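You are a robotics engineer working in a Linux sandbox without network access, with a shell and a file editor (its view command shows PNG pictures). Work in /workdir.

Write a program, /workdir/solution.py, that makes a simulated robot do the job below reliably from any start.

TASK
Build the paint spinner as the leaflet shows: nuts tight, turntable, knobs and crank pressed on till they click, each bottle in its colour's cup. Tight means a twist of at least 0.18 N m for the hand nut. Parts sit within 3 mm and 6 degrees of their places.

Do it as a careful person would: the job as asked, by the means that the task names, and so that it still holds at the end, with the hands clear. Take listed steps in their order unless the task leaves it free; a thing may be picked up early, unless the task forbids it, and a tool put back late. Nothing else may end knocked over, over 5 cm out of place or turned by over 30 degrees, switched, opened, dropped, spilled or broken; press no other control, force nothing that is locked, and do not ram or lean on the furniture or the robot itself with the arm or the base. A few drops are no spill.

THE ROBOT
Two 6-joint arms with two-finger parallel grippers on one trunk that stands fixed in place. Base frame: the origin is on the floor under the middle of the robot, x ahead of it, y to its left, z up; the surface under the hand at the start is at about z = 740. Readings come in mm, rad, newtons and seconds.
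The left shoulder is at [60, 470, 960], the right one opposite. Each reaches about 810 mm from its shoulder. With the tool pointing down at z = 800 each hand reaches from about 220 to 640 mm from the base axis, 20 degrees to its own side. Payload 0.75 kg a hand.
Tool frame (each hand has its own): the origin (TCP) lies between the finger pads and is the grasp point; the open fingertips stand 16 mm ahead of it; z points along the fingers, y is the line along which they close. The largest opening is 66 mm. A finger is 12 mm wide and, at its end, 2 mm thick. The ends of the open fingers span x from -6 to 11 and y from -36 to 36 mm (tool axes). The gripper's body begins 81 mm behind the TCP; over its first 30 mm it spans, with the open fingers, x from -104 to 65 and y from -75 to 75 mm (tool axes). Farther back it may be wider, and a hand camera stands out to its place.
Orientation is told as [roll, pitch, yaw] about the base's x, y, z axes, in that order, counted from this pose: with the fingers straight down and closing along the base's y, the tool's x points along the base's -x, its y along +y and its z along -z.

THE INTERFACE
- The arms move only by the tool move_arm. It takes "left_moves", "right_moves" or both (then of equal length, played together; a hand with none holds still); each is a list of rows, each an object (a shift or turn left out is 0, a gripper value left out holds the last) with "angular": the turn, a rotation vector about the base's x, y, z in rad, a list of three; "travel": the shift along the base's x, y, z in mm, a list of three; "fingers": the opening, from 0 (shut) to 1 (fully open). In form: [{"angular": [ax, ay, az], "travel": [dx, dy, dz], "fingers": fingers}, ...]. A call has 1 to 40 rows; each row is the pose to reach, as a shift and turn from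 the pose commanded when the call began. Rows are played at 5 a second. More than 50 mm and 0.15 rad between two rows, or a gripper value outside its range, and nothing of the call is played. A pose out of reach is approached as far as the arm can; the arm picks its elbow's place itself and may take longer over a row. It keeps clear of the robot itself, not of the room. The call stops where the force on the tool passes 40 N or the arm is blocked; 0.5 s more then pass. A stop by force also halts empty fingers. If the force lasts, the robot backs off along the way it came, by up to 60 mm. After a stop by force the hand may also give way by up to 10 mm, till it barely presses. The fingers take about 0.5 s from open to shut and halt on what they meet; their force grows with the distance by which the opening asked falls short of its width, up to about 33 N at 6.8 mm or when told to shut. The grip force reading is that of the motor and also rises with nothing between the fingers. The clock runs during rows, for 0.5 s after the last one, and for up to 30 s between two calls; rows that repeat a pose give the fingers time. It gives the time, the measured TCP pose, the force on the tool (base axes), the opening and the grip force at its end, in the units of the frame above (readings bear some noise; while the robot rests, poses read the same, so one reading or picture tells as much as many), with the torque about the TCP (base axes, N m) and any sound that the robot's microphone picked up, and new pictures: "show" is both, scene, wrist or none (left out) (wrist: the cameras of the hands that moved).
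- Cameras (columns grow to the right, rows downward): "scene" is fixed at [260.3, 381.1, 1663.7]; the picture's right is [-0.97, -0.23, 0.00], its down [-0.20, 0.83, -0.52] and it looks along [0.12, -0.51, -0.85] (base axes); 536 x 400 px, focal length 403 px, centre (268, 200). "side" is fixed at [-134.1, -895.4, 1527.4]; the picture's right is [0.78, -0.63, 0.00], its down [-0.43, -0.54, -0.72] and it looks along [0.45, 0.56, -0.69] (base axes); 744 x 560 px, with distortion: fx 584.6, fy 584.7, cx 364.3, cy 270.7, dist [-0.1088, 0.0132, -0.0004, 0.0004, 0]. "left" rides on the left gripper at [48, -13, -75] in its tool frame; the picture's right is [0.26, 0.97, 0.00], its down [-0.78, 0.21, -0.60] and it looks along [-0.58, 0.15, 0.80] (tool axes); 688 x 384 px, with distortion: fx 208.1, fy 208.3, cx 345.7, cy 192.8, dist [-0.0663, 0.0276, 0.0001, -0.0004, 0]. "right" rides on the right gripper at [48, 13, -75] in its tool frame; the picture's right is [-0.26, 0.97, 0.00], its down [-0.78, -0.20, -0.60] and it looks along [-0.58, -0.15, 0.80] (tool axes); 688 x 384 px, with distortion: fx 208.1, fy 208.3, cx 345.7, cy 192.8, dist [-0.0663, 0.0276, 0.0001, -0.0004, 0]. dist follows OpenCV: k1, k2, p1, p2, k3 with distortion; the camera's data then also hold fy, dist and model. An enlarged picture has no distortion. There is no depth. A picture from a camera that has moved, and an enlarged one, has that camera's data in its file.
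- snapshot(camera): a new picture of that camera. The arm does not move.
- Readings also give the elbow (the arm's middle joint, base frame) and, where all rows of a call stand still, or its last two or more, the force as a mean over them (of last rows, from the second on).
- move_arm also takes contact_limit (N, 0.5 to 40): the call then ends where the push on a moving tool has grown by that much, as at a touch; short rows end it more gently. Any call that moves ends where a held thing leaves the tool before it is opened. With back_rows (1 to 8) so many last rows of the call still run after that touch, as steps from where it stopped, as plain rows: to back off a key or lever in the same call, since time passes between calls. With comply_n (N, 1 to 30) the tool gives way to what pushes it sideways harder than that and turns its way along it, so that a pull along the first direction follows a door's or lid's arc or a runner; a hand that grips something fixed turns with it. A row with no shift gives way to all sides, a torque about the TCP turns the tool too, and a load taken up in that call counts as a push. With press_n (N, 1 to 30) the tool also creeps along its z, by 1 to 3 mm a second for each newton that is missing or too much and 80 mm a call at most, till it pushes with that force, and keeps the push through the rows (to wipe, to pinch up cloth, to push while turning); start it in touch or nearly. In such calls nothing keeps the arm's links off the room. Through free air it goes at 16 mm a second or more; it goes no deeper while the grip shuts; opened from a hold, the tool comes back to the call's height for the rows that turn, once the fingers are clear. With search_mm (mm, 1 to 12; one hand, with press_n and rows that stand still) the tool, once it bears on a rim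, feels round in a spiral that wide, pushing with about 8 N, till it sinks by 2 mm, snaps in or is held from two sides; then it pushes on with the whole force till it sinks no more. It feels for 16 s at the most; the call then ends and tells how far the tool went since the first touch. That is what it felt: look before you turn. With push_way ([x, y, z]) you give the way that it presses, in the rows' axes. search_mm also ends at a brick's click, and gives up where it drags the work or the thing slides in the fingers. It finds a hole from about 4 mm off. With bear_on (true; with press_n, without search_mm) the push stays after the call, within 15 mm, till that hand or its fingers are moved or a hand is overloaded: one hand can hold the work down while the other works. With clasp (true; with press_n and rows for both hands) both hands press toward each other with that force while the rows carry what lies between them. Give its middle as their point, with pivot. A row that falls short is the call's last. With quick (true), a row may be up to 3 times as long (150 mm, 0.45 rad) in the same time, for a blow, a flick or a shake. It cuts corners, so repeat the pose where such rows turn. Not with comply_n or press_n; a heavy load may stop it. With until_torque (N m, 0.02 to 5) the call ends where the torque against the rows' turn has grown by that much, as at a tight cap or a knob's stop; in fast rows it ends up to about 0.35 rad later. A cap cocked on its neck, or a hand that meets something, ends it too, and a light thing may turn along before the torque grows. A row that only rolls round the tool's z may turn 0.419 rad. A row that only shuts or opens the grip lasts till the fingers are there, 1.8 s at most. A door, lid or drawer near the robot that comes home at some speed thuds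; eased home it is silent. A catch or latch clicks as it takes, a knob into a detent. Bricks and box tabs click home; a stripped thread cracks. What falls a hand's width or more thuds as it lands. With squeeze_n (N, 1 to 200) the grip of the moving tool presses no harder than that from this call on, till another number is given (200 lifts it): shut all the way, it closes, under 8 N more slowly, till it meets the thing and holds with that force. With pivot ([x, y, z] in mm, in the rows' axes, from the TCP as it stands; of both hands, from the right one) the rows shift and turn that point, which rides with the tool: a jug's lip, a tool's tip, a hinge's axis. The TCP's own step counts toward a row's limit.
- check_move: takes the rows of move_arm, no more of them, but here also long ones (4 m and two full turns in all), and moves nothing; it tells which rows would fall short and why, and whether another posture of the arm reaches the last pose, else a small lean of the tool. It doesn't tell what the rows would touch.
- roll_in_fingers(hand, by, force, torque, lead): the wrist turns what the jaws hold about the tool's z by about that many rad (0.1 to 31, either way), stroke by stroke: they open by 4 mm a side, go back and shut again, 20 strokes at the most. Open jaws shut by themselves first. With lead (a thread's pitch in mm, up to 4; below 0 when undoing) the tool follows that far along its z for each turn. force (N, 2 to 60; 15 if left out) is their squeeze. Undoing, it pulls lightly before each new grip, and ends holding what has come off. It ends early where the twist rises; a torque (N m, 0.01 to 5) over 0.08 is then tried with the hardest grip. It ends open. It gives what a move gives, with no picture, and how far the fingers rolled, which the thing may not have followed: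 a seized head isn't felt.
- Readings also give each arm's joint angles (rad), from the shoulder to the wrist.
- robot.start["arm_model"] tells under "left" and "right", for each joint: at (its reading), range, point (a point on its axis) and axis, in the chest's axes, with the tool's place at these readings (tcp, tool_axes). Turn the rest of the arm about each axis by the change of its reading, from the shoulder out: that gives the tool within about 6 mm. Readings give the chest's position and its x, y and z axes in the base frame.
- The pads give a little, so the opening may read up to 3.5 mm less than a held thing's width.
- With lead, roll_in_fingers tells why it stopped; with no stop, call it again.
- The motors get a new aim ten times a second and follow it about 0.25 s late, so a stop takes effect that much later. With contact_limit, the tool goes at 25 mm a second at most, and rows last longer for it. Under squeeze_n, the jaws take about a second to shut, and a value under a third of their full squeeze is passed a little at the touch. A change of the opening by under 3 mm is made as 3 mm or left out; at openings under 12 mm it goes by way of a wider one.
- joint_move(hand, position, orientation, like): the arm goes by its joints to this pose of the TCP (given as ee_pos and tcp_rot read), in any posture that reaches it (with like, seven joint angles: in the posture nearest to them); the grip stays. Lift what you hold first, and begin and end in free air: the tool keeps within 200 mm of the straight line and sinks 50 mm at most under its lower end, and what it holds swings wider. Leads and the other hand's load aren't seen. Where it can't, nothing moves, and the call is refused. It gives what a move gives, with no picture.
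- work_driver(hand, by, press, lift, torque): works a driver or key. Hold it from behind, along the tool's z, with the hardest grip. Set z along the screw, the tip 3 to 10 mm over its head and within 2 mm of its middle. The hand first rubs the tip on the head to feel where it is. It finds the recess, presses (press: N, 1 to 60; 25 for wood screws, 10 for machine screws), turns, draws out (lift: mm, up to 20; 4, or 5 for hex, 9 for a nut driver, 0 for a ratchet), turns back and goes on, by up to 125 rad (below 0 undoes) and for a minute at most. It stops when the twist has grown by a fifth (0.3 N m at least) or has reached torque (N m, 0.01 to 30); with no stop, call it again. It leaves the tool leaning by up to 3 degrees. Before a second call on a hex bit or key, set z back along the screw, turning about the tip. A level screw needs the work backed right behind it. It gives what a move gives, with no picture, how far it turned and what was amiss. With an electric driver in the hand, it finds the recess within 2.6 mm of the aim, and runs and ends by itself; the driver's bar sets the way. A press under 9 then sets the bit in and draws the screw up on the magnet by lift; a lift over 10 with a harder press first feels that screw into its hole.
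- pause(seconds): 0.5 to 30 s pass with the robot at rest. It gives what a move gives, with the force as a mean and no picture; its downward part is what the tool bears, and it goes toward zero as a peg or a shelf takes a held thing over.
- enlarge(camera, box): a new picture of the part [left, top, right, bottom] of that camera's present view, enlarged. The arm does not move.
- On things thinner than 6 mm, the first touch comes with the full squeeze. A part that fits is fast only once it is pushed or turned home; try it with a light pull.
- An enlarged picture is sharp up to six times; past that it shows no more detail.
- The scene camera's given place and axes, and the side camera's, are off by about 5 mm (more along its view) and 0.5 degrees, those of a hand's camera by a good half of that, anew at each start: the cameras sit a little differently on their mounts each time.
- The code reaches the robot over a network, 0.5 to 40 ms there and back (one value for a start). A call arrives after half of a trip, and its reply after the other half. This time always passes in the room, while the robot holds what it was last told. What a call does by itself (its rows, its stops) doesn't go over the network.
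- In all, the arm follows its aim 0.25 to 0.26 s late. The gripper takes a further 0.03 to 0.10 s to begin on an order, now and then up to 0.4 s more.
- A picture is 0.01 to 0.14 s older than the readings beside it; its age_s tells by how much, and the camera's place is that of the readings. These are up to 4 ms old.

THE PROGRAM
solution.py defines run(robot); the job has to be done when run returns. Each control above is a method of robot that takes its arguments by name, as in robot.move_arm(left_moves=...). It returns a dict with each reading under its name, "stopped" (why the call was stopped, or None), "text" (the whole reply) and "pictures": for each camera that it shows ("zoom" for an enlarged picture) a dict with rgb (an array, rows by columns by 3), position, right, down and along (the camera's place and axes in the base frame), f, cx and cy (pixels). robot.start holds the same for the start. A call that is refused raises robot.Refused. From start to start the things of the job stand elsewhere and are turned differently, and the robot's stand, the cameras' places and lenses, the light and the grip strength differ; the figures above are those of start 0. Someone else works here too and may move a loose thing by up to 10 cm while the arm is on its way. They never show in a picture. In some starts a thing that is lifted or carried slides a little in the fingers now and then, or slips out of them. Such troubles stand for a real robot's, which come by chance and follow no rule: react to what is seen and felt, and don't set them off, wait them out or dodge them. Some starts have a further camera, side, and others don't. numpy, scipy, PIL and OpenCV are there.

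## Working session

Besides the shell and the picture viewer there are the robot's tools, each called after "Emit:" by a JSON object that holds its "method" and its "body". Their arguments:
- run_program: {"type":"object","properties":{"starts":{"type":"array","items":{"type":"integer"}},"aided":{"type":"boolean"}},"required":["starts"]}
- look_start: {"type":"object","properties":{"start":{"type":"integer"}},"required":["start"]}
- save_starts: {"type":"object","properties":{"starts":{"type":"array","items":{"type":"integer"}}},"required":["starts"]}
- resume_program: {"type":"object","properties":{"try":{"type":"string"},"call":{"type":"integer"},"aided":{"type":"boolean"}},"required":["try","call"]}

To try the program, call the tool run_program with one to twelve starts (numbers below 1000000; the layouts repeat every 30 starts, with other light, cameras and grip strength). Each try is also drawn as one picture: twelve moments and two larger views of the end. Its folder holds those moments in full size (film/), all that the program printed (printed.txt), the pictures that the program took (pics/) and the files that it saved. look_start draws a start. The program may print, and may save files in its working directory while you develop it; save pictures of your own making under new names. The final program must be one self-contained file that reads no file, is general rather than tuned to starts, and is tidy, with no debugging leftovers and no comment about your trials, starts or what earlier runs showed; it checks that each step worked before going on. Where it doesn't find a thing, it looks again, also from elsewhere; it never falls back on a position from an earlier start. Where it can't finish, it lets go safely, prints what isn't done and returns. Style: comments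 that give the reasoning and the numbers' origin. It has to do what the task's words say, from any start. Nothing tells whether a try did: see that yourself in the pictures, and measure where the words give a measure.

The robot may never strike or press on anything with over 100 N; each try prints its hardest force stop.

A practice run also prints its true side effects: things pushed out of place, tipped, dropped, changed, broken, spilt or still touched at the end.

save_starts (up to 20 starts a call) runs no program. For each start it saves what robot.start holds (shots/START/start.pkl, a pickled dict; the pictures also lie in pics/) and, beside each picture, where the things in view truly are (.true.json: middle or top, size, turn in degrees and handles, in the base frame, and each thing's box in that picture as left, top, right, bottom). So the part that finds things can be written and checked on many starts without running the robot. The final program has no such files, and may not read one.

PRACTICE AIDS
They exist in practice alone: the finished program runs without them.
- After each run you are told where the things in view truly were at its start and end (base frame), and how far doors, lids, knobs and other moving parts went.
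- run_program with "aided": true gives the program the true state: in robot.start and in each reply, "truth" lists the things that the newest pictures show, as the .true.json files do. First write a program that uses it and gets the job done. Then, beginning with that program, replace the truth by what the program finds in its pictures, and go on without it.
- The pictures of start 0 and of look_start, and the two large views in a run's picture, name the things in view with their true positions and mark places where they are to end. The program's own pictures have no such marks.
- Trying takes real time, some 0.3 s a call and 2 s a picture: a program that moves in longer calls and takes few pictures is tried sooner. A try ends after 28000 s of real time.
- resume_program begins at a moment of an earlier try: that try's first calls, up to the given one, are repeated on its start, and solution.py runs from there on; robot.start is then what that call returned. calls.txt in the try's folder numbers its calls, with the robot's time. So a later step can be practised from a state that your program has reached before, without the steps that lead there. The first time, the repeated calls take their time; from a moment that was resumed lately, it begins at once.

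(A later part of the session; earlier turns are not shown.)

View /workdir/v/a.jpg

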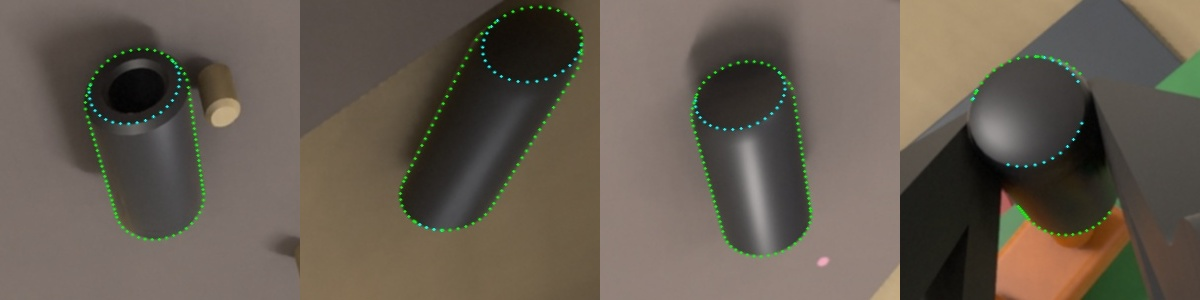

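```bash
cd /workdir && cat src/ORDER && wc -l src/*.py && cat src/i_plan.py src/j_bench.py
```

```text
src/a_geom.py src/b_shape.py src/c_parts.py src/c_arm.py src/d_see.py src/e_cal.py src/f_start.py src/h_room.py src/g_find.py src/i_plan.py src/j_bench.py src/k_hands.py src/l_job.py
   110 src/a_geom.py
   182 src/b_shape.py
   246 src/c_arm.py
   149 src/c_parts.py
   267 src/d_see.py
    85 src/e_cal.py
    50 src/f_start.py
   110 src/g_find.py
   142 src/h_room.py
   206 src/i_plan.py
   204 src/j_bench.py
   208 src/k_hands.py
   361 src/l_job.py
  2320 total


# ---------------------------------------------------------------------------------------------
# Planning: how to hold a part so that the hand can reach, and has room, both where the part is
# and where it goes. A part that is too far away or lies badly is set down on the way.
# ---------------------------------------------------------------------------------------------

class Grip(NamedTuple):
    width: float            # between the pads
    heights: tuple          # where on the part the pads may sit
    floor: float            # how low on it the fingertips may go while it stands
    squeeze: float          # N
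    leans: int = 90         # how far the hand may lean from the part's axis, in degrees
    radius: float = 0.0     # for a wall: how far from the axis it is,
    slope: float = 0.0      # and how far it leans outward, in degrees
    slack: float = 6.0      # the gap at each pad while the hand is open


GRIPS = {
    "crank gear": Grip(18.6, (38,), 12, 25, 60), "double gear": Grip(19.7, (27.5,), 22.2, 30, 60),
    "spindle": Grip(15.9, (42,), 23.5, 25, 120), "spacer": Grip(18, (24, 17), 2, 20, 130),
    "bridge": Grip(46.2, (2.9,), -5, 33, 40, slack=4.5), "nut": Grip(25.2, (10.5,), 2, 25, 60),
    "turntable": Grip(16.8, (12.5,), 4.5, 30, 60), "knob": Grip(26, (12.5,), 3.5, 30, 100),
    "crank": Grip(21.1, (9.5,), 1.5, 30, 60), "grip": Grip(15.7, (16,), 2, 30, 130, slack=5),
    "guard": Grip(3.2, (34,), -99, 33, 50, 71.9, 9.5), "dish": Grip(0.6, (10.5,), -99, 7, 30, 50.8, 45, 4.2),
    **{colour + " bottle": Grip(23.8, (34,), 2, 10, 130) for colour in CUPS},
}
LIFT = 60.0         # a hand has to be able to rise this far from where it works
RESERVE = np.array([0.1, 0.1, 0.25, 0.2, 0.15, 0.3])        # rad: what each joint may need for a part that sits 4 degrees askew
DETOUR = 2.5        # the cost of setting a part down on the way: that of a lean of 55 degrees


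def opening_for(kind):
    return GRIPS[kind].width + 2 * GRIPS[kind].slack


@cache
def holds(kind):
    """The tool's poses in the part's frame, and how much worse each is than a straight, deep hold.
    The hand leans about the line along which it closes, so that both pads lie flat on the part."""
    grip, found = GRIPS[kind], []
    depths = (12,) if kind == "dish" else (3,) if grip.radius else (3, 10, 12.5, 14.3)
    turns = (0, 180) if grip.radius or kind in NOT_ROUND else (0,)
    # Each site: how far along the part, how high, the floor there, the hand's turn, and a cost.
    sites = [(0, height, grip.floor, turn, 0.1 * k) for k, height in enumerate(grip.heights) for turn in turns]
    if kind == "bridge":            # anywhere between the collar and the crank's hole
        sites += [(along, *site[1:4], (along / 50) ** 2) for along in (30, -20, 50) for site in sites]
    if kind == "crank":             # above its arm, the hub can be held from any side
        sites += [(0, 13, 9.3, turn, 1) for turn in range(30, 360, 30)]
    # Leaning the other way by over 20 degrees, the camera would be too low to see over a wall.
    leans = np.radians(range(-grip.leans, (20 if grip.radius else grip.leans) + 1, 10))
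    for (along, height, floor, turn, cost), lean in product(sites, leans):
        height += 3 * (kind == "guard" and lean < -0.8)         # else the inner finger would lie on the rim
        least = TIP - (height - floor - 7 * abs(np.sin(lean))) / np.cos(lean) if abs(lean) < 1.3 else 0
        for depth in {max(least, depth) for depth in depths}:
            if depth < TIP - 1.4:
                R = rx(-np.radians(grip.slope)) @ rz(np.radians(turn)) @ ry(-lean) @ DOWN
                found.append((pose(R, (along, grip.radius, height)) @ shift(-1, 0, -depth),
                              cost + min((lean / 0.6) ** 2, 2 + abs(lean)) + 0.3 * (depth / 12.5) ** 6))
    return np.array([G for G, _ in found]), np.array([cost for _, cost in found])


def alike(kind, M):
    """The poses in which a part looks the same as in M; the first has its y level."""
    if kind in NOT_ROUND:
        return M[None]
    return M @ pose(rz(np.arctan2(-M[2, 1], -M[2, 0]))) @ SPINS


def effort(arm, room, poses, opening, lift=LIFT):
    """How awkward each of an array of tool poses is: infinite if out of reach or in something."""
    flat = poses.reshape(-1, 4, 4)
    q, risen = arm.joints_for(flat), arm.joints_for(raised(flat, lift))
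    good = within_range(q) & within_range(risen)
    clear = np.where(good, 0.0, -1.0)
    for points in (hand_points(opening)[::17], hand_points(opening)):       # a few points rule most poses out
        for some in np.array_split(np.flatnonzero(clear >= 0), good.sum() // 150 + 1):
            clear[some] = room.clearance(flat[some], points)
    reserve = (np.minimum(np.minimum(q, risen) - JOINT_LOW, JOINT_HIGH - np.maximum(q, risen)) / RESERVE).min(1)
    cost = (0.4 * ramp(q[:, 2], 0.8, 0.46) + 0.12 * q[:, 3] ** 2 + ramp(q[:, 4], 0.6, 0.2) + 0.03 * q[:, 5] ** 2
            + 4 * ramp(reserve, 1, 0) ** 2 + 1.5 * ramp(clear, 5, 0) ** 2 + 0.3 * ramp(clear, 12, 4))
    return np.where(clear >= 0, cost, np.inf).reshape(poses.shape[:-2])


def with_spare(cost, steps):
    """The costs for a hand that also has to be able to turn so many of SPINS' steps each way."""
    return np.max([np.roll(cost, k, -1) for k in range(-steps, steps + 1)], axis=0)


def free_spots(room, usable, kind, shoulders, count):
    """Flat, bare places for a part, with room round them and near these shoulders."""
    radius = SHAPES[kind].size / 2 * (0.9 if GRIPS[kind].radius else 1) + 5
    X = MAP_PLACES
    heights = np.where((room.heights == PEG_TOP) & (kind == "guard"), MAT, room.heights)    # it may stand on a peg
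    flat = np.maximum(*(distance_to((heights != floor) | ~usable) for floor in (TABLE, MAT)))
    worth = np.minimum(distance_to(room.heights > PEG_TOP) - radius, 70) + np.minimum(distance_to(room.heights > MAT), radius + 15)
    for shoulder in shoulders:
        worth -= 0.5 * np.maximum(abs(np.linalg.norm(X - shoulder[:2], axis=-1) - 460) - 90, 0)
    worth[flat < radius] = -np.inf
    spots = []
    while len(spots) < count and worth.max() > -np.inf:
        cell = np.unravel_index(worth.argmax(), MAP_SIZE)
        spots.append(np.r_[X[cell], heights[cell]])
        worth[np.linalg.norm(X - X[cell], axis=-1) < 50] = -np.inf
    return spots


def stops_for(part, M, room, usable):
    """Poses in which a part can be set down on its way."""
    kind, stops = part.kind, []
    if kind == "bridge" and tilt_of(M) < 0.12:                      # back on its rails, turned end for end
        stops.append(M @ pose(rz(np.pi)))
    for shoulders, count in [(SHOULDER.values(), 3)] + [([shoulder], 2) for shoulder in SHOULDER.values()]:
        for k, spot in enumerate(free_spots(room, usable, kind, shoulders, count)):
            stops += [resting(kind, 0, yaw, spot) for yaw in np.radians(range(0, 360, 30 if kind in NOT_ROUND else 360))]
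            if tilt_of(M) > 1 and 90 in RESTS[kind] and k == 0:
                stops += [resting(kind, 90, yaw, spot) for yaw in np.radians(range(0, 360, 45))]
    return stops


class Move(NamedTuple):
    cost: float             # of the whole way to the seat
    arm: Arm
    hold: np.ndarray        # the tool in the frame of the part as it lies
    stop: np.ndarray        # where the part is set down; None for its seat


def plan(arms, part, room, usable, seat_cost, avoid=(), level=False):
    """The first move of the cheapest way for a part to its seat. seat_cost(arm, holds) tells what
    each hold costs there; avoid lists tool poses that failed; level asks for a stop on the way."""
    kind, opening = part.kind, opening_for(part.kind)
    G, own = holds(kind)
    X = part.points
    lowest = X[X[:, 2] < X[:, 2].min() + 1]
    floor = np.median(np.minimum(room.heights[cells(lowest)], MAT))     # surer than the part's height in a picture
    M = raised(part.M, max(floor - X[:, 2].min(), 0) + (kind == "bridge") * 1.5)
    tools = alike(kind, M)[None] @ G[:, None]
    worry = sum(3 * ramp(np.linalg.norm(tools[..., :3, :3] - N[:3, :3], axis=(-2, -1)), 1.0, 0.3) for N in avoid)
    here = np.array([effort(arm, room, tools, opening) + worry for arm in arms])
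    leave = here.min(2) + own                                           # for each arm and hold
    arrive = np.array([seat_cost(arm, G) for arm in arms])
    options = [(leave + arrive + 2 * DETOUR * level, None)]
    if options[0][0].min() > DETOUR + 1:
        stops = stops_for(part, M, room, usable)
        there = np.array([[effort(arm, room, alike(kind, N)[None] @ G[:, None], opening).min(1) for arm in arms]
                          for N in stops]).reshape(len(stops), len(arms), len(G))
        onward = (there + own + arrive).min((1, 2))                     # from each stop to the seat
        second = np.array([(there + own + cost).min((1, 2)) + DETOUR + rest for cost, rest in zip(there, onward)])
        options += [(leave + cost + DETOUR + rest, N)
                    for N, cost, rest in zip(stops, there, np.minimum(onward, second.min(0, initial=np.inf)))]
    cost, stop = min(options, key=lambda option: option[0].min())
    if cost.min() == np.inf:
        raise Mishap("is out of reach")
    k, hold = np.unravel_index(cost.argmin(), cost.shape)
    return Move(cost.min(), arms[k], inv(M) @ tools[hold, here[k, hold].argmin()], stop)


# ---------------------------------------------------------------------------------------------
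# The leaflet's steps.
# ---------------------------------------------------------------------------------------------

class Step(NamedTuple):
    kind: str
    host: str               # the part that it goes on
    seat: tuple             # its foot's place on the host
    entry: float            # how far above the seat it first has to fit
    free: float             # below this height nothing but a crooked hold or a gear's teeth can hold it up
    spare: int = 0          # how many of SPINS' steps the hand has to be able to turn there, each way


SPACER_TOP, BRIDGE_TOP = 33.9, 39.7
THREAD_END = 37.0           # the posts have a small step there
STEPS = [
    Step("crank gear", "base", (CRANK_X, PIN_Y, 0), PIN_TOP, 20),
    Step("double gear", "base", (DOUBLE_X, PIN_Y, 0), PIN_TOP, 20, 1),
    Step("spindle", "base", (SPINDLE_X, PIN_Y, 0), PIN_TOP, 20, 1),
    *(Step("spacer", "base", (x, PIN_Y, 0), POST_TOP, THREAD_END - 3) for x in (-POST_X, POST_X)),
    Step("bridge", "base", (0, PIN_Y, SPACER_TOP), POST_TOP - SPACER_TOP, 1.5),
    *(Step("nut", "base", (x, PIN_Y, BRIDGE_TOP), POST_TOP - BRIDGE_TOP, 10.5, 1) for x in (-POST_X, POST_X)),
    Step("guard", "bridge", (SPINDLE_X, 0, 5.8), 6.2, 3),
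    Step("turntable", "spindle", (0, 0, 54), 9.8, 5.5),
    Step("dish", "turntable", (0, 0, 4.1), 16.6, 12),
    Step("knob", "turntable", (0, 0, 5.5), 15.2, 9),
    Step("crank", "crank gear", (0, 0, 50.7), 9.3, 5),
    Step("grip", "crank", (THROW, 0, 9.3), 11.7, 6.5),
    *(Step(colour + " bottle", "base", (*CUPS[colour], 0.5), CUP_TOP - 0.5, 9) for colour in CUPS),
]
# The finger under the dish's rim can't go down into the guard: the dish is let go on the hub, this
# far above its seat and with the held side (its +y) tipped up.
DISH_RELEASE = shift(z=9) @ pose(rx(np.radians(12)))


def seats_for(step, host, base):
    """The poses in which the hand may leave a part on its host, and a cost for each."""
    seat = pose(base[:3, :3], apply(host, step.seat))
    if step.kind == "bridge":
        return seat[None], np.zeros(1)
    if step.kind == "crank":        # it turns freely, but the leaflet shows it pointing along the base
        return seat @ SPINS, 2 * abs(wrap(np.arange(len(SPINS)) * SPIN))
    return seat @ SPINS @ (DISH_RELEASE if step.kind == "dish" else np.eye(4)), np.zeros(len(SPINS))


def seat_costs(arm, room, step, seats, G):
    """For each hold and each of the seat's poses."""
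    poses, extra = seats
    return with_spare(effort(arm, room, poses[None] @ G[:, None], opening_for(step.kind)), step.spare) + extra


# ---------------------------------------------------------------------------------------------
# The work bench: what is known of it, looking, and moving the hands over it.
# ---------------------------------------------------------------------------------------------

GOOD_FIT, FAIR_FIT = 0.5, 0.4      # the lesser merit will do where the hand has felt that the part is
HOLLOW = 0.78       # the grip's hole is about half as bright as its rim, its shut end as bright


class Bench:
    def __init__(self, robot):
        self.robot = robot
        self.arms = self.right, self.left = Arm(robot, "right"), Arm(robot, "left")
        self.base = self.heights = self.usable = None
        self.parts, self.fitted = [], {}

    def survey_views(self, aside=0.0):
        """Pictures of the whole work area, from above the leaflet's top. The parts lie within
        530 mm of the base to either side; the wall at the table's end is some 300 mm farther."""
        views = []
        for arm in self.arms:
            self.park(*(other for other in self.arms if other is not arm))
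            rows = [y for y in self.base.M[1, 3] + aside + np.arange(-420, 430, 120) if (y < 0) == (arm is self.right)]
            for k, y in enumerate(rows):
                for x in (290, 450, 610)[::(-1) ** k]:
                    way = np.array([x, y, 0]) - SHOULDER[arm.side] * (1, 1, 0)
                    reach = np.linalg.norm(way)
                    M = pose(hand_axes(heading(way), np.interp(reach, (250, 450, 560, 720), (-0.05, 0.05, 0.25, 0.35))),
                             SHOULDER[arm.side] + way * min(560 / reach, 1) + (0, 0, 60))
                    arm.swing_to(arm.joints_for(M), WIDE_OPEN)
                    sight = arm.tool @ arm.mount[:, 3]
                    views.append(arm.look(sight[:3] + 370 * arm.tool[:3, :3] @ CLEAR_SIGHT, 340))
                    views[-1].note_wood()
        return views

    def survey(self):
        """Calibrates the arms, finds all parts and maps the table."""
        high_views, views = [], []
        self.base = self.fitted["base"] = Part("base", calibrate_arms(self.arms, high_views))
        for aside in (0, 60):
            views += self.survey_views(aside)
            chart = colour_chart(views, {SHAPES[kind].colour for kind in KIT} | {"wood", "mat"})
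            self.parts = find_parts(views, chart, KIT, [self.base.points])
            if len(self.parts) == len(KIT):
                break
        self.heights = height_map(views + high_views, chart, self.things())
        self.usable = footprint(np.concatenate([part.points for part in self.things()]))    # surely on the table
        for part in self.parts:
            if part.kind == "bridge":
                self.usable &= ~footprint(part.points)                                     # it hides its rails

    def things(self, *without):
        return [part for part in [self.base] + self.parts if part not in without]

    def room(self, *without):
        return Room(self.heights, self.things(*without, *(arm.load for arm in self.arms)))

    def in_front(self, part):
        """The shapes and poses of what may hide this part."""
        return [(other.shape, other.M) for other in self.things(part)
                if np.linalg.norm(other.middle - part.middle) < (other.shape.size + part.shape.size) / 2 + 90]

    def see(self, views, part, prior, loose=None, reach=0, least=GOOD_FIT):
        """Fits a part to these views, from up to reach mm off, and keeps the fit if it is good.
        Where it is poor, the looser prior gets a try, and is believed if it fits clearly better."""
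        shape, others, guess = part.shape, self.in_front(part), part.M
        if reach:
            pixels_a_mm = np.clip(40 / shape.size, 0.6, 1.5)
            guess = slide_into_place(views[0].shrunk(int(round(views[0].scale(part.middle) / pixels_a_mm))), shape, guess, reach)[1]
        M = sharpen(views, shape, guess, prior, others)
        merit = merit_of(views, shape, M, others, 0.2)
        if merit < 0.8 and loose is not None:
            for start in (M, fit(views, shape, guess, loose, (40,) + COARSE, others)[0]):
                N = sharpen(views, shape, sharpen(views, shape, start, loose, others), loose, others)
                other = merit_of(views, shape, N, others, 0.2)
                if other > merit + 0.1:
                    merit, M = other - 0.08, N
        if merit > least:
            part.put(M, part.carrier)
        return merit

    def moving_points(self, arm, opening=None):
        """Points on the hand and on what it holds, in the tool's frame."""
        points = hand_points(round(max(arm.width, opening or 0)))
        if arm.load is None:
            return points
        X = arm.load.shape.points
        return np.r_[points, with_margin(apply(arm.load.local, X[::len(X) // 600 + 1]), 2)]

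    def travel(self, arm, goal, opening=None):
        """Takes the hand straight up, across and straight down to a pose, as low as there is room."""
        room, points, start = self.room(), self.moving_points(arm, opening), arm.tool
        droop = min(4 + gap(start, goal)[0] / 20, 14)       # a long move keeps less well to its way
        routes = []
        for rise, pull in product((0, 12, 30, 55, 85, 120, 170, 230), (0, 0.25)):
            top = max(start[2, 3], goal[2, 3]) + rise
            ends = [raised(M, top - M[2, 3]) for M in (start, goal)]
            inner = [moved(M, np.r_[0, 0, 0, (SHOULDER[arm.side] - M[:3, 3]) * (pull, pull, 0)]) for M in ends]
            corners = [arm.joints_for(M) for M in ([ends[0], *inner, ends[1]] if pull else ends)]
            path = np.concatenate([np.linspace(a, b, int(abs(b - a).max() / 0.025) + 2) for a, b in zip(corners, corners[1:])])
            clear = room.clearance(np.array([raised(forward(arm.side, q), -droop) for q in path]), points).min()
            routes.append((min(clear, droop), ends, corners))
            if clear >= droop:
                break
        _, ends, corners = max(routes, key=lambda route: route[0])
        if ends[0][2, 3] > start[2, 3] + 1:
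            arm.move(ends[0], 20)
        for q in corners[1:]:
            arm.swing_to(q, opening)
        if ends[1][2, 3] > goal[2, 3] + 1:
            arm.move(goal, 20)

    def park(self, *arms):
        for arm in arms:
            M = forward(arm.side, PARKED[arm.side])
            if gap(arm.tool, M)[0] > 60:
                if self.heights is None:
                    arm.swing_to(PARKED[arm.side])
                else:
                    self.travel(arm, M)

    def use(self, arm):
        self.park(*(other for other in self.arms if other is not arm))
        return arm

    def nearer_arm(self, X):
        reach = [np.linalg.norm((X - SHOULDER[arm.side])[:2]) for arm in self.arms]
        return self.right if reach[0] < max(reach[1], 620) else self.left

    def look_from_above(self, arm, X, distance, yaws=(0, 0.6, -0.6, 1.2, -1.2), leans=(0.2, 0, 0.45, -0.2, 0.7)):
        """Takes the camera to the first of these viewpoints on X that the arm can reach."""
        room, bearing = self.room(), heading(X - SHOULDER[arm.side])
        poses = np.array([arm.viewpoint(X, distance + farther, hand_axes(bearing + yaw, lean))
                          for farther in (0, 50, 120) for yaw in yaws for lean in leans])
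        good = within_range(arm.joints_for(poses)) & (room.clearance(raised(poses, -15), hand_points(WIDE_OPEN)) > 10)
        self.travel(arm, poses[good.argmax() if good.any() else -1], None if arm.load else WIDE_OPEN)

    def inspect(self, part):
        """Measures a loose part from close by. Tells whether it is still there."""
        arm, shape = self.use(self.nearer_arm(part.middle)), part.shape
        self.look_from_above(arm, part.middle, 165 + shape.size / 3)
        view = arm.look(part.middle, 1.1 * shape.size + 45)
        merit = self.see([view], part, resting_belief(0.12), reach=15)
        if merit < 0.65:
            other, M = recognise(view, part.kind, part.middle, 20)
            if other > max(merit, GOOD_FIT):
                merit = other
                part.put(M, None)
        if merit < GOOD_FIT:
            return False
        # One picture tells a small part's tilt and height poorly, and most stand or lie level on the floor.
        axis, middle, others = part.M[:3, 2], part.middle, self.in_front(part)
        M = pose(swing(axis, unit(axis * (1, 1, 0)) if abs(axis[2]) < 0.5 else UPWARD) @ part.M[:3, :3])
        above = middle[2] + (apply(M, shape.points) - apply(M, shape.middle))[:, 2].min() - min(self.heights[cells(middle)], MAT)
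        if above < 6:
            middle = view.at_height(view.project(middle), middle[2] - above)
        M = sharpen([view], shape, shift(*(middle - apply(M, shape.middle))) @ M, resting_belief(0.004, 1.5), others)
        if merit_of([view], shape, M, others) > merit - (0.15 if gap(M, part.M)[1] < 0.12 else 0.04):
            part.put(M, None)
        if part.kind == "grip":
            self.tell_ends(arm, part)
        return True

    def tell_ends(self, arm, part):
        """The crank's grip has nearly the same outline either way round, so look into one end."""
        axis = part.M[:3, 2]
        if abs(axis[2]) < 0.7:
            yaw = wrap(heading(axis) - heading(part.middle - SHOULDER[arm.side]), np.pi)
            self.look_from_above(arm, part.middle, 160, (yaw, 0.75 * yaw, yaw + np.pi), (0.6, 0.5, 0.75))
        view = arm.look(part.middle, 60)
        self.see([view], part, resting_belief(0.01, 1.5), reach=8)
        self.check_ends(view, part)

    def check_ends(self, view, part):
        """Turns the grip's pose end for end if the view shows its hole at the top or none at its foot."""
        seen = hollowness(view, part)
        note("ends", seen)
        if seen and (seen[1] < HOLLOW) == (seen[0] > 0):
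            part.put(part.M @ pose(rx(np.pi), 2 * part.shape.middle), part.carrier)

    def views_round(self, X):
        """Four pictures of the table to some 200 mm round a place."""
        arm, views = self.use(self.nearer_arm(X)), []
        for corner in SPINS[3::6]:
            self.look_from_above(arm, X + 70 * corner[:3, 0], 380)
            views.append(arm.look(X + 20 * corner[:3, 0], 420))
        return views

    def locate(self, part):
        """Finds a loose part: where it was last seen, else round that place, else anywhere."""
        X, colour = np.r_[part.middle[:2], CHART_HEIGHT], part.shape.colour
        alike_in_colour = [other.points for other in self.parts if other is not part and other.shape.colour == colour]
        cups = [apply(self.base.M, apply(shift(*place), SHAPES["knob"].points)) for place in CUPS.values()]
        for look in (None, lambda: self.views_round(X), self.survey_views, lambda: self.survey_views(60)):
            if look:
                views = look()
                found = find_parts(views, colour_chart(views, {colour, "wood", "mat"}), [part.kind], alike_in_colour + cups)
                if not found:
                    continue
                part.put(found[0].M, None)
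            if self.inspect(part):
                return
        raise Failure(f"the {part.kind} wasn't found")
```

```bash
cd /workdir && cat src/k_hands.py
```

```text
# ---------------------------------------------------------------------------------------------
# Taking parts, setting them down and bringing them to their seats.
# ---------------------------------------------------------------------------------------------

def way_out(tool):
    """The direction in which the open fingers slide off a part: as near to upward as their pads allow."""
    return unit(UPWARD - tool[:3, 1] * tool[2, 1])


MESHING = ("double gear", "spindle")
OVER = {"bridge": 9.5, "guard": 18}     # these first pass loosely over the spindle, so much higher up
PLATE_RIM = box_points((-154, -84, 0), (154, 84, 1), 40)[::2]


class Builder(Bench):
    def __init__(self, robot):
        super().__init__(robot)
        self.taken_from = None      # the pose from which the last part was lifted

    def grasp(self, arm, part, hold):
        """Shuts the fingers on a part."""
        grip, opening = GRIPS[part.kind], opening_for(part.kind)
        out = way_out(part.M @ hold)
        self.travel(self.use(arm), offset(part.M @ hold, 35 * out), opening)
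        before = part.M
        view = arm.look(part.middle, 1.1 * part.shape.size + 35)
        prior = resting_belief(0.005, 1.5) if part.shape.size < 80 else resting_belief(0.03)
        if self.see([view], part, prior, resting_belief(0.05, 5), 14) < GOOD_FIT:
            raise Mishap("isn't where it was")
        if part.kind not in NOT_ROUND:              # a round part's turn about its axis doesn't matter
            hold = pose(rz(-heading((inv(before) @ part.M)[:3, 0]))) @ hold
        goal = part.M @ hold
        arm.approach(offset(goal, 22 * out), 10 * out, within=1.0, tries=2)
        short = lambda: (arm.tool - goal)[:3, 3] @ out
        arm.move(goal, 5)
        if short() > 2 and arm.force[2] < 5:
            arm.move(goal, 5)
        if short() > 3.5:
            raise Mishap("blocked the fingers")
        arm.fingers(0, grip.squeeze)
        if abs(arm.width - grip.width + 1) > 3:
            arm.fingers(opening)
            raise Mishap("wasn't between the fingers")
        arm.load = part
        part.put(part.M, arm)

    def take(self, arm, part, hold):
        """Picks a part up and measures how it sits in the hand."""
        self.grasp(arm, part, hold)
        self.taken_from = part.M
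        arm.move(raised(arm.tool, 8), 4)
        arm.move(raised(arm.tool, 22), 10)
        self.check_load(arm)

    def check_load(self, arm):
        """Measures how the load sits in the hand."""
        part, tool = arm.load, arm.tool
        view = arm.look(part.middle, 1.1 * part.shape.size + 20)
        pads = tool[:3, :3], apply(tool, (0, 0, 8)) - part.M[:3, 3]
        prior = belief(0.006 if part.shape.size < 45 else 0.03, (2.5, 1.5, 2), *pads)
        if self.see([view], part, prior, belief((0.1, 0.25, 0.1), (4, 1.5, 5), *pads), least=FAIR_FIT) < FAIR_FIT:
            raise Mishap("can't be seen in the hand")
        if GRIPS[part.kind].radius:                 # by convention, a wall is held on the part's +y
            part.local = part.local @ pose(rz(heading(inv(part.local)[:3, 3]) - np.pi / 2))
        if part.kind == "grip":
            self.check_ends(view, part)

    def let_go(self, arm, carrier):
        part, arm.load = arm.load, None
        part.put(part.M, carrier)
        arm.fingers(opening_for(part.kind))
        arm.move(offset(arm.tool, 25 * way_out(arm.tool)), 8)

    def sink(self, arm, goal, past=3.0):
        """Lowers the hand toward a pose in short stretches, which the soft joints turn into a push
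        of 15 N at the most. Returns how far above the pose it is held up."""
        height = arm.tool[2, 3] - goal[2, 3]
        for _ in range(20):
            before, aim = height, max(height - 7, -past)
            arm.move(raised(goal, aim), 3.5)
            height = arm.tool[2, 3] - goal[2, 3]
            if height < 1 - past or (arm.force[2] >= TOUCH and height > min(aim + 2, before - 1)):
                break
        return height

    def set_down(self, arm, stops):
        """Puts the load down in the handiest of these poses."""
        part, room = arm.load, self.room()
        tools = np.concatenate([alike(part.kind, M) for M in stops]) @ inv(part.local)
        cost = effort(arm, room, raised(tools, 2), opening_for(part.kind))
        if cost.min() == np.inf:
            cost = effort(arm, room, raised(tools, 8), opening_for(part.kind), 20)
        if cost.min() == np.inf:
            raise Mishap("has no place to be put down")
        self.travel(arm, raised(tools[cost.argmin()], 25))
        self.sink(arm, tools[cost.argmin()], 6 if part.kind != "dish" else 0)
        self.let_go(arm, None)

    def sight_pose(self, arm, goal, X):
        """The nearest pose to one above the goal from which the camera sees the place X, and a
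        good part of the base, past the fingers and their load."""
        marks = np.r_[X + np.r_[14 * SPINS[::4, :3, 0], [(0, 0, -12)]], apply(self.base.M, PLATE_RIM)]
        offsets = [np.r_[far * rz(a)[:2, 0], up] for far in (0, 20, 35, 50, 70, 90, 115) for up in (0, 20, 45)
                   for a in (np.radians(range(0, 360, 30)) if far else [0])]
        poses = np.array([offset(goal, d) for d in sorted(offsets, key=np.linalg.norm)])
        good = within_range(arm.joints_for(poses))
        good &= self.room().clearance(raised(poses, -4), self.moving_points(arm)) > 3
        fingers = finger_shape(arm.width)
        near = [(part.shape, part.M) for part in self.things(arm.load)
                if part.carrier is self.base and np.linalg.norm(part.middle - X) < 130]
        best = []
        for M in poses[good]:
            camera = M @ arm.mount
            eye, seen = camera[:3, 3], apply(inv(camera), marks)
            rays, far = unit(marks - eye), np.linalg.norm(marks - eye, axis=1)
            shown = (abs(seen[:, :2]) < seen[:, 2:] * (1.2, 0.75)).all(1)
            for shape, N in [(fingers, M), (arm.load.shape, M @ arm.load.local)] + near:
                shown &= shape.hit(apply(inv(N), eye), rays @ N[:3, :3]) > far - 22
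            best.append((shown[:7].mean() + min(shown[7:].mean(), 0.25), M))
            if best[-1][0] >= 1.25:
                break
        return max(best, key=lambda b: b[0], default=(0, raised(goal, 45)))[1]

    def assembly(self):
        """The base and the large parts on it as one shape, and what may hide them."""
        riders = [self.fitted[kind] for kind in ("bridge", "guard") if kind in self.fitted]
        others = [(part.shape, part.M) for part in self.things(self.base, *riders)
                  if np.linalg.norm(part.middle - self.base.middle) < 300]
        return Group([(BASE, np.eye(4))] + [(part.shape, part.local) for part in riders]), others

    def see_base(self, view, guesses=None):
        """Measures the base anew: it is light, and slides at every sideways push."""
        whole, others = self.assembly()
        found = []
        for (turn, place, rounds), guess in product(((0.03, 6, (6,)), (0.1, 15, COARSE), (0.2, 40, (60, 40) + COARSE)),
                                                    guesses or [self.base.M]):
            prior, level = belief((0.006, 0.006, turn), (place, place, 1.5)), pose(rz(heading(guess[:3, 0])), (*guess[:2, 3], PLATE))
            M = sharpen([view], whole, fit([view], whole, level, prior, rounds, others)[0], prior, others)
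            found.append((merit_of([view], whole, M, others, 0.15), M))
            if found[-1][0] > 0.7:
                break
        merit, M = max(found, key=lambda f: f[0])
        if merit < GOOD_FIT:
            raise Mishap("lost sight of the base")
        self.base.put(M, None)
        return merit

    def find_base_again(self, arm):
        """Looks for the base from high up, to 120 mm and 35 degrees from where it was."""
        self.look_from_above(arm, self.base.middle, 400)
        view = arm.look(self.base.middle, 560)
        small = view.shrunk(int(np.ceil(view.scale(self.base.middle) / 0.25)))
        tried = [slide_into_place(small, self.assembly()[0], self.base.M @ pose(rz(a)), 120) for a in np.linspace(-0.6, 0.6, 13)]
        self.see_base(view, [self.base.M] + [M for _, M in sorted(tried, key=lambda t: -t[0])[:3]])

    def see_rider(self, view, part):
        """Measures a part on the base. It can only turn there, so any shift is that of the base."""
        local, turn = part.local, (0.004, 0.004, 0.2 if part.kind == "crank" else 0.004)
        self.see([view], part, belief(turn, (1, 1, 0.7)), belief(turn, (3, 3, 0.7)), least=FAIR_FIT)
        seen = part.M
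        part.local = local @ pose(rz(heading((inv(local) @ part.local)[:3, 0])))
        self.base.put(offset(self.base.M, (seen - part.M)[:3, 3]), None)

    def see_host(self, arm, host, X):
        """Measures the base and, most exactly near the place X, the part that takes the next one."""
        views = [arm.look(), arm.look(X, 70)]
        self.see_base(views[0])
        if host is self.base:
            prior = belief((0.003, 0.003, 0.004), (1.2, 1.2, 0.8))
            host.put(fit(views, FITTINGS, host.M, prior, (4, 4, 3, 2), self.in_front(host))[0], None)
        else:
            self.see_rider(views[1], host)
        return views

    def meshing(self, arm, step, seat):
        """The seat, turned by under half a tooth so that the teeth fall between those of its mate."""
        mate = self.fitted["crank gear" if step.kind == "double gear" else "double gear"]
        self.see([arm.look(mate.middle, 125)], mate, belief((0.004, 0.004, 0.1), (0.4, 0.4, 0.4)))
        turn_of = lambda M: heading((inv(self.base.M) @ M)[:3, 0])
        wanted = np.pi / 10 - 3 * (turn_of(mate.M) - np.pi)
        return seat @ pose(rz(wrap(wanted - turn_of(seat), 2 * np.pi / arm.load.shape.tooth_count)))

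    def bring_over(self, arm, step):
        """Takes the load to just above where it enters, by sight. Returns the tool's pose at the seat."""
        part, host = arm.load, self.fitted[step.host]
        seats = lambda: seats_for(step, host.M, self.base.M)
        costs = seat_costs(arm, self.room(), step, seats(), inv(part.local)[None])[0]
        if costs.min() == np.inf:
            costs = seat_costs(arm, self.room(), step._replace(spare=0), seats(), raised(inv(part.local), 4)[None])[0]
        if costs.min() == np.inf:
            raise Mishap("sits badly in the hand")
        seat = seats()[0][costs.argmin()]
        clear = step.entry + OVER.get(step.kind, 0) + 3 - (seat[2, 3] - apply(host.M, step.seat)[2])
        X = apply(host.M, step.seat) + (0, 0, step.entry)
        if step.kind in OVER:
            X = apply(self.base.M, (SPINDLE_X, PIN_Y, 60))
        self.travel(arm, self.sight_pose(arm, raised(seat @ inv(part.local), clear + 8), X))
        self.see_host(arm, host, X)
        self.check_load(arm)
        seat = seats()[0][costs.argmin()]
        if step.kind in MESHING:
            seat = self.meshing(arm, step, seat)
        self.travel(arm, raised(seat @ inv(part.local), clear + 12))
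        self.check_load(arm)
        arm.approach(raised(seat @ inv(part.local), clear), 10 * UPWARD)
        return seat @ inv(part.local)
```

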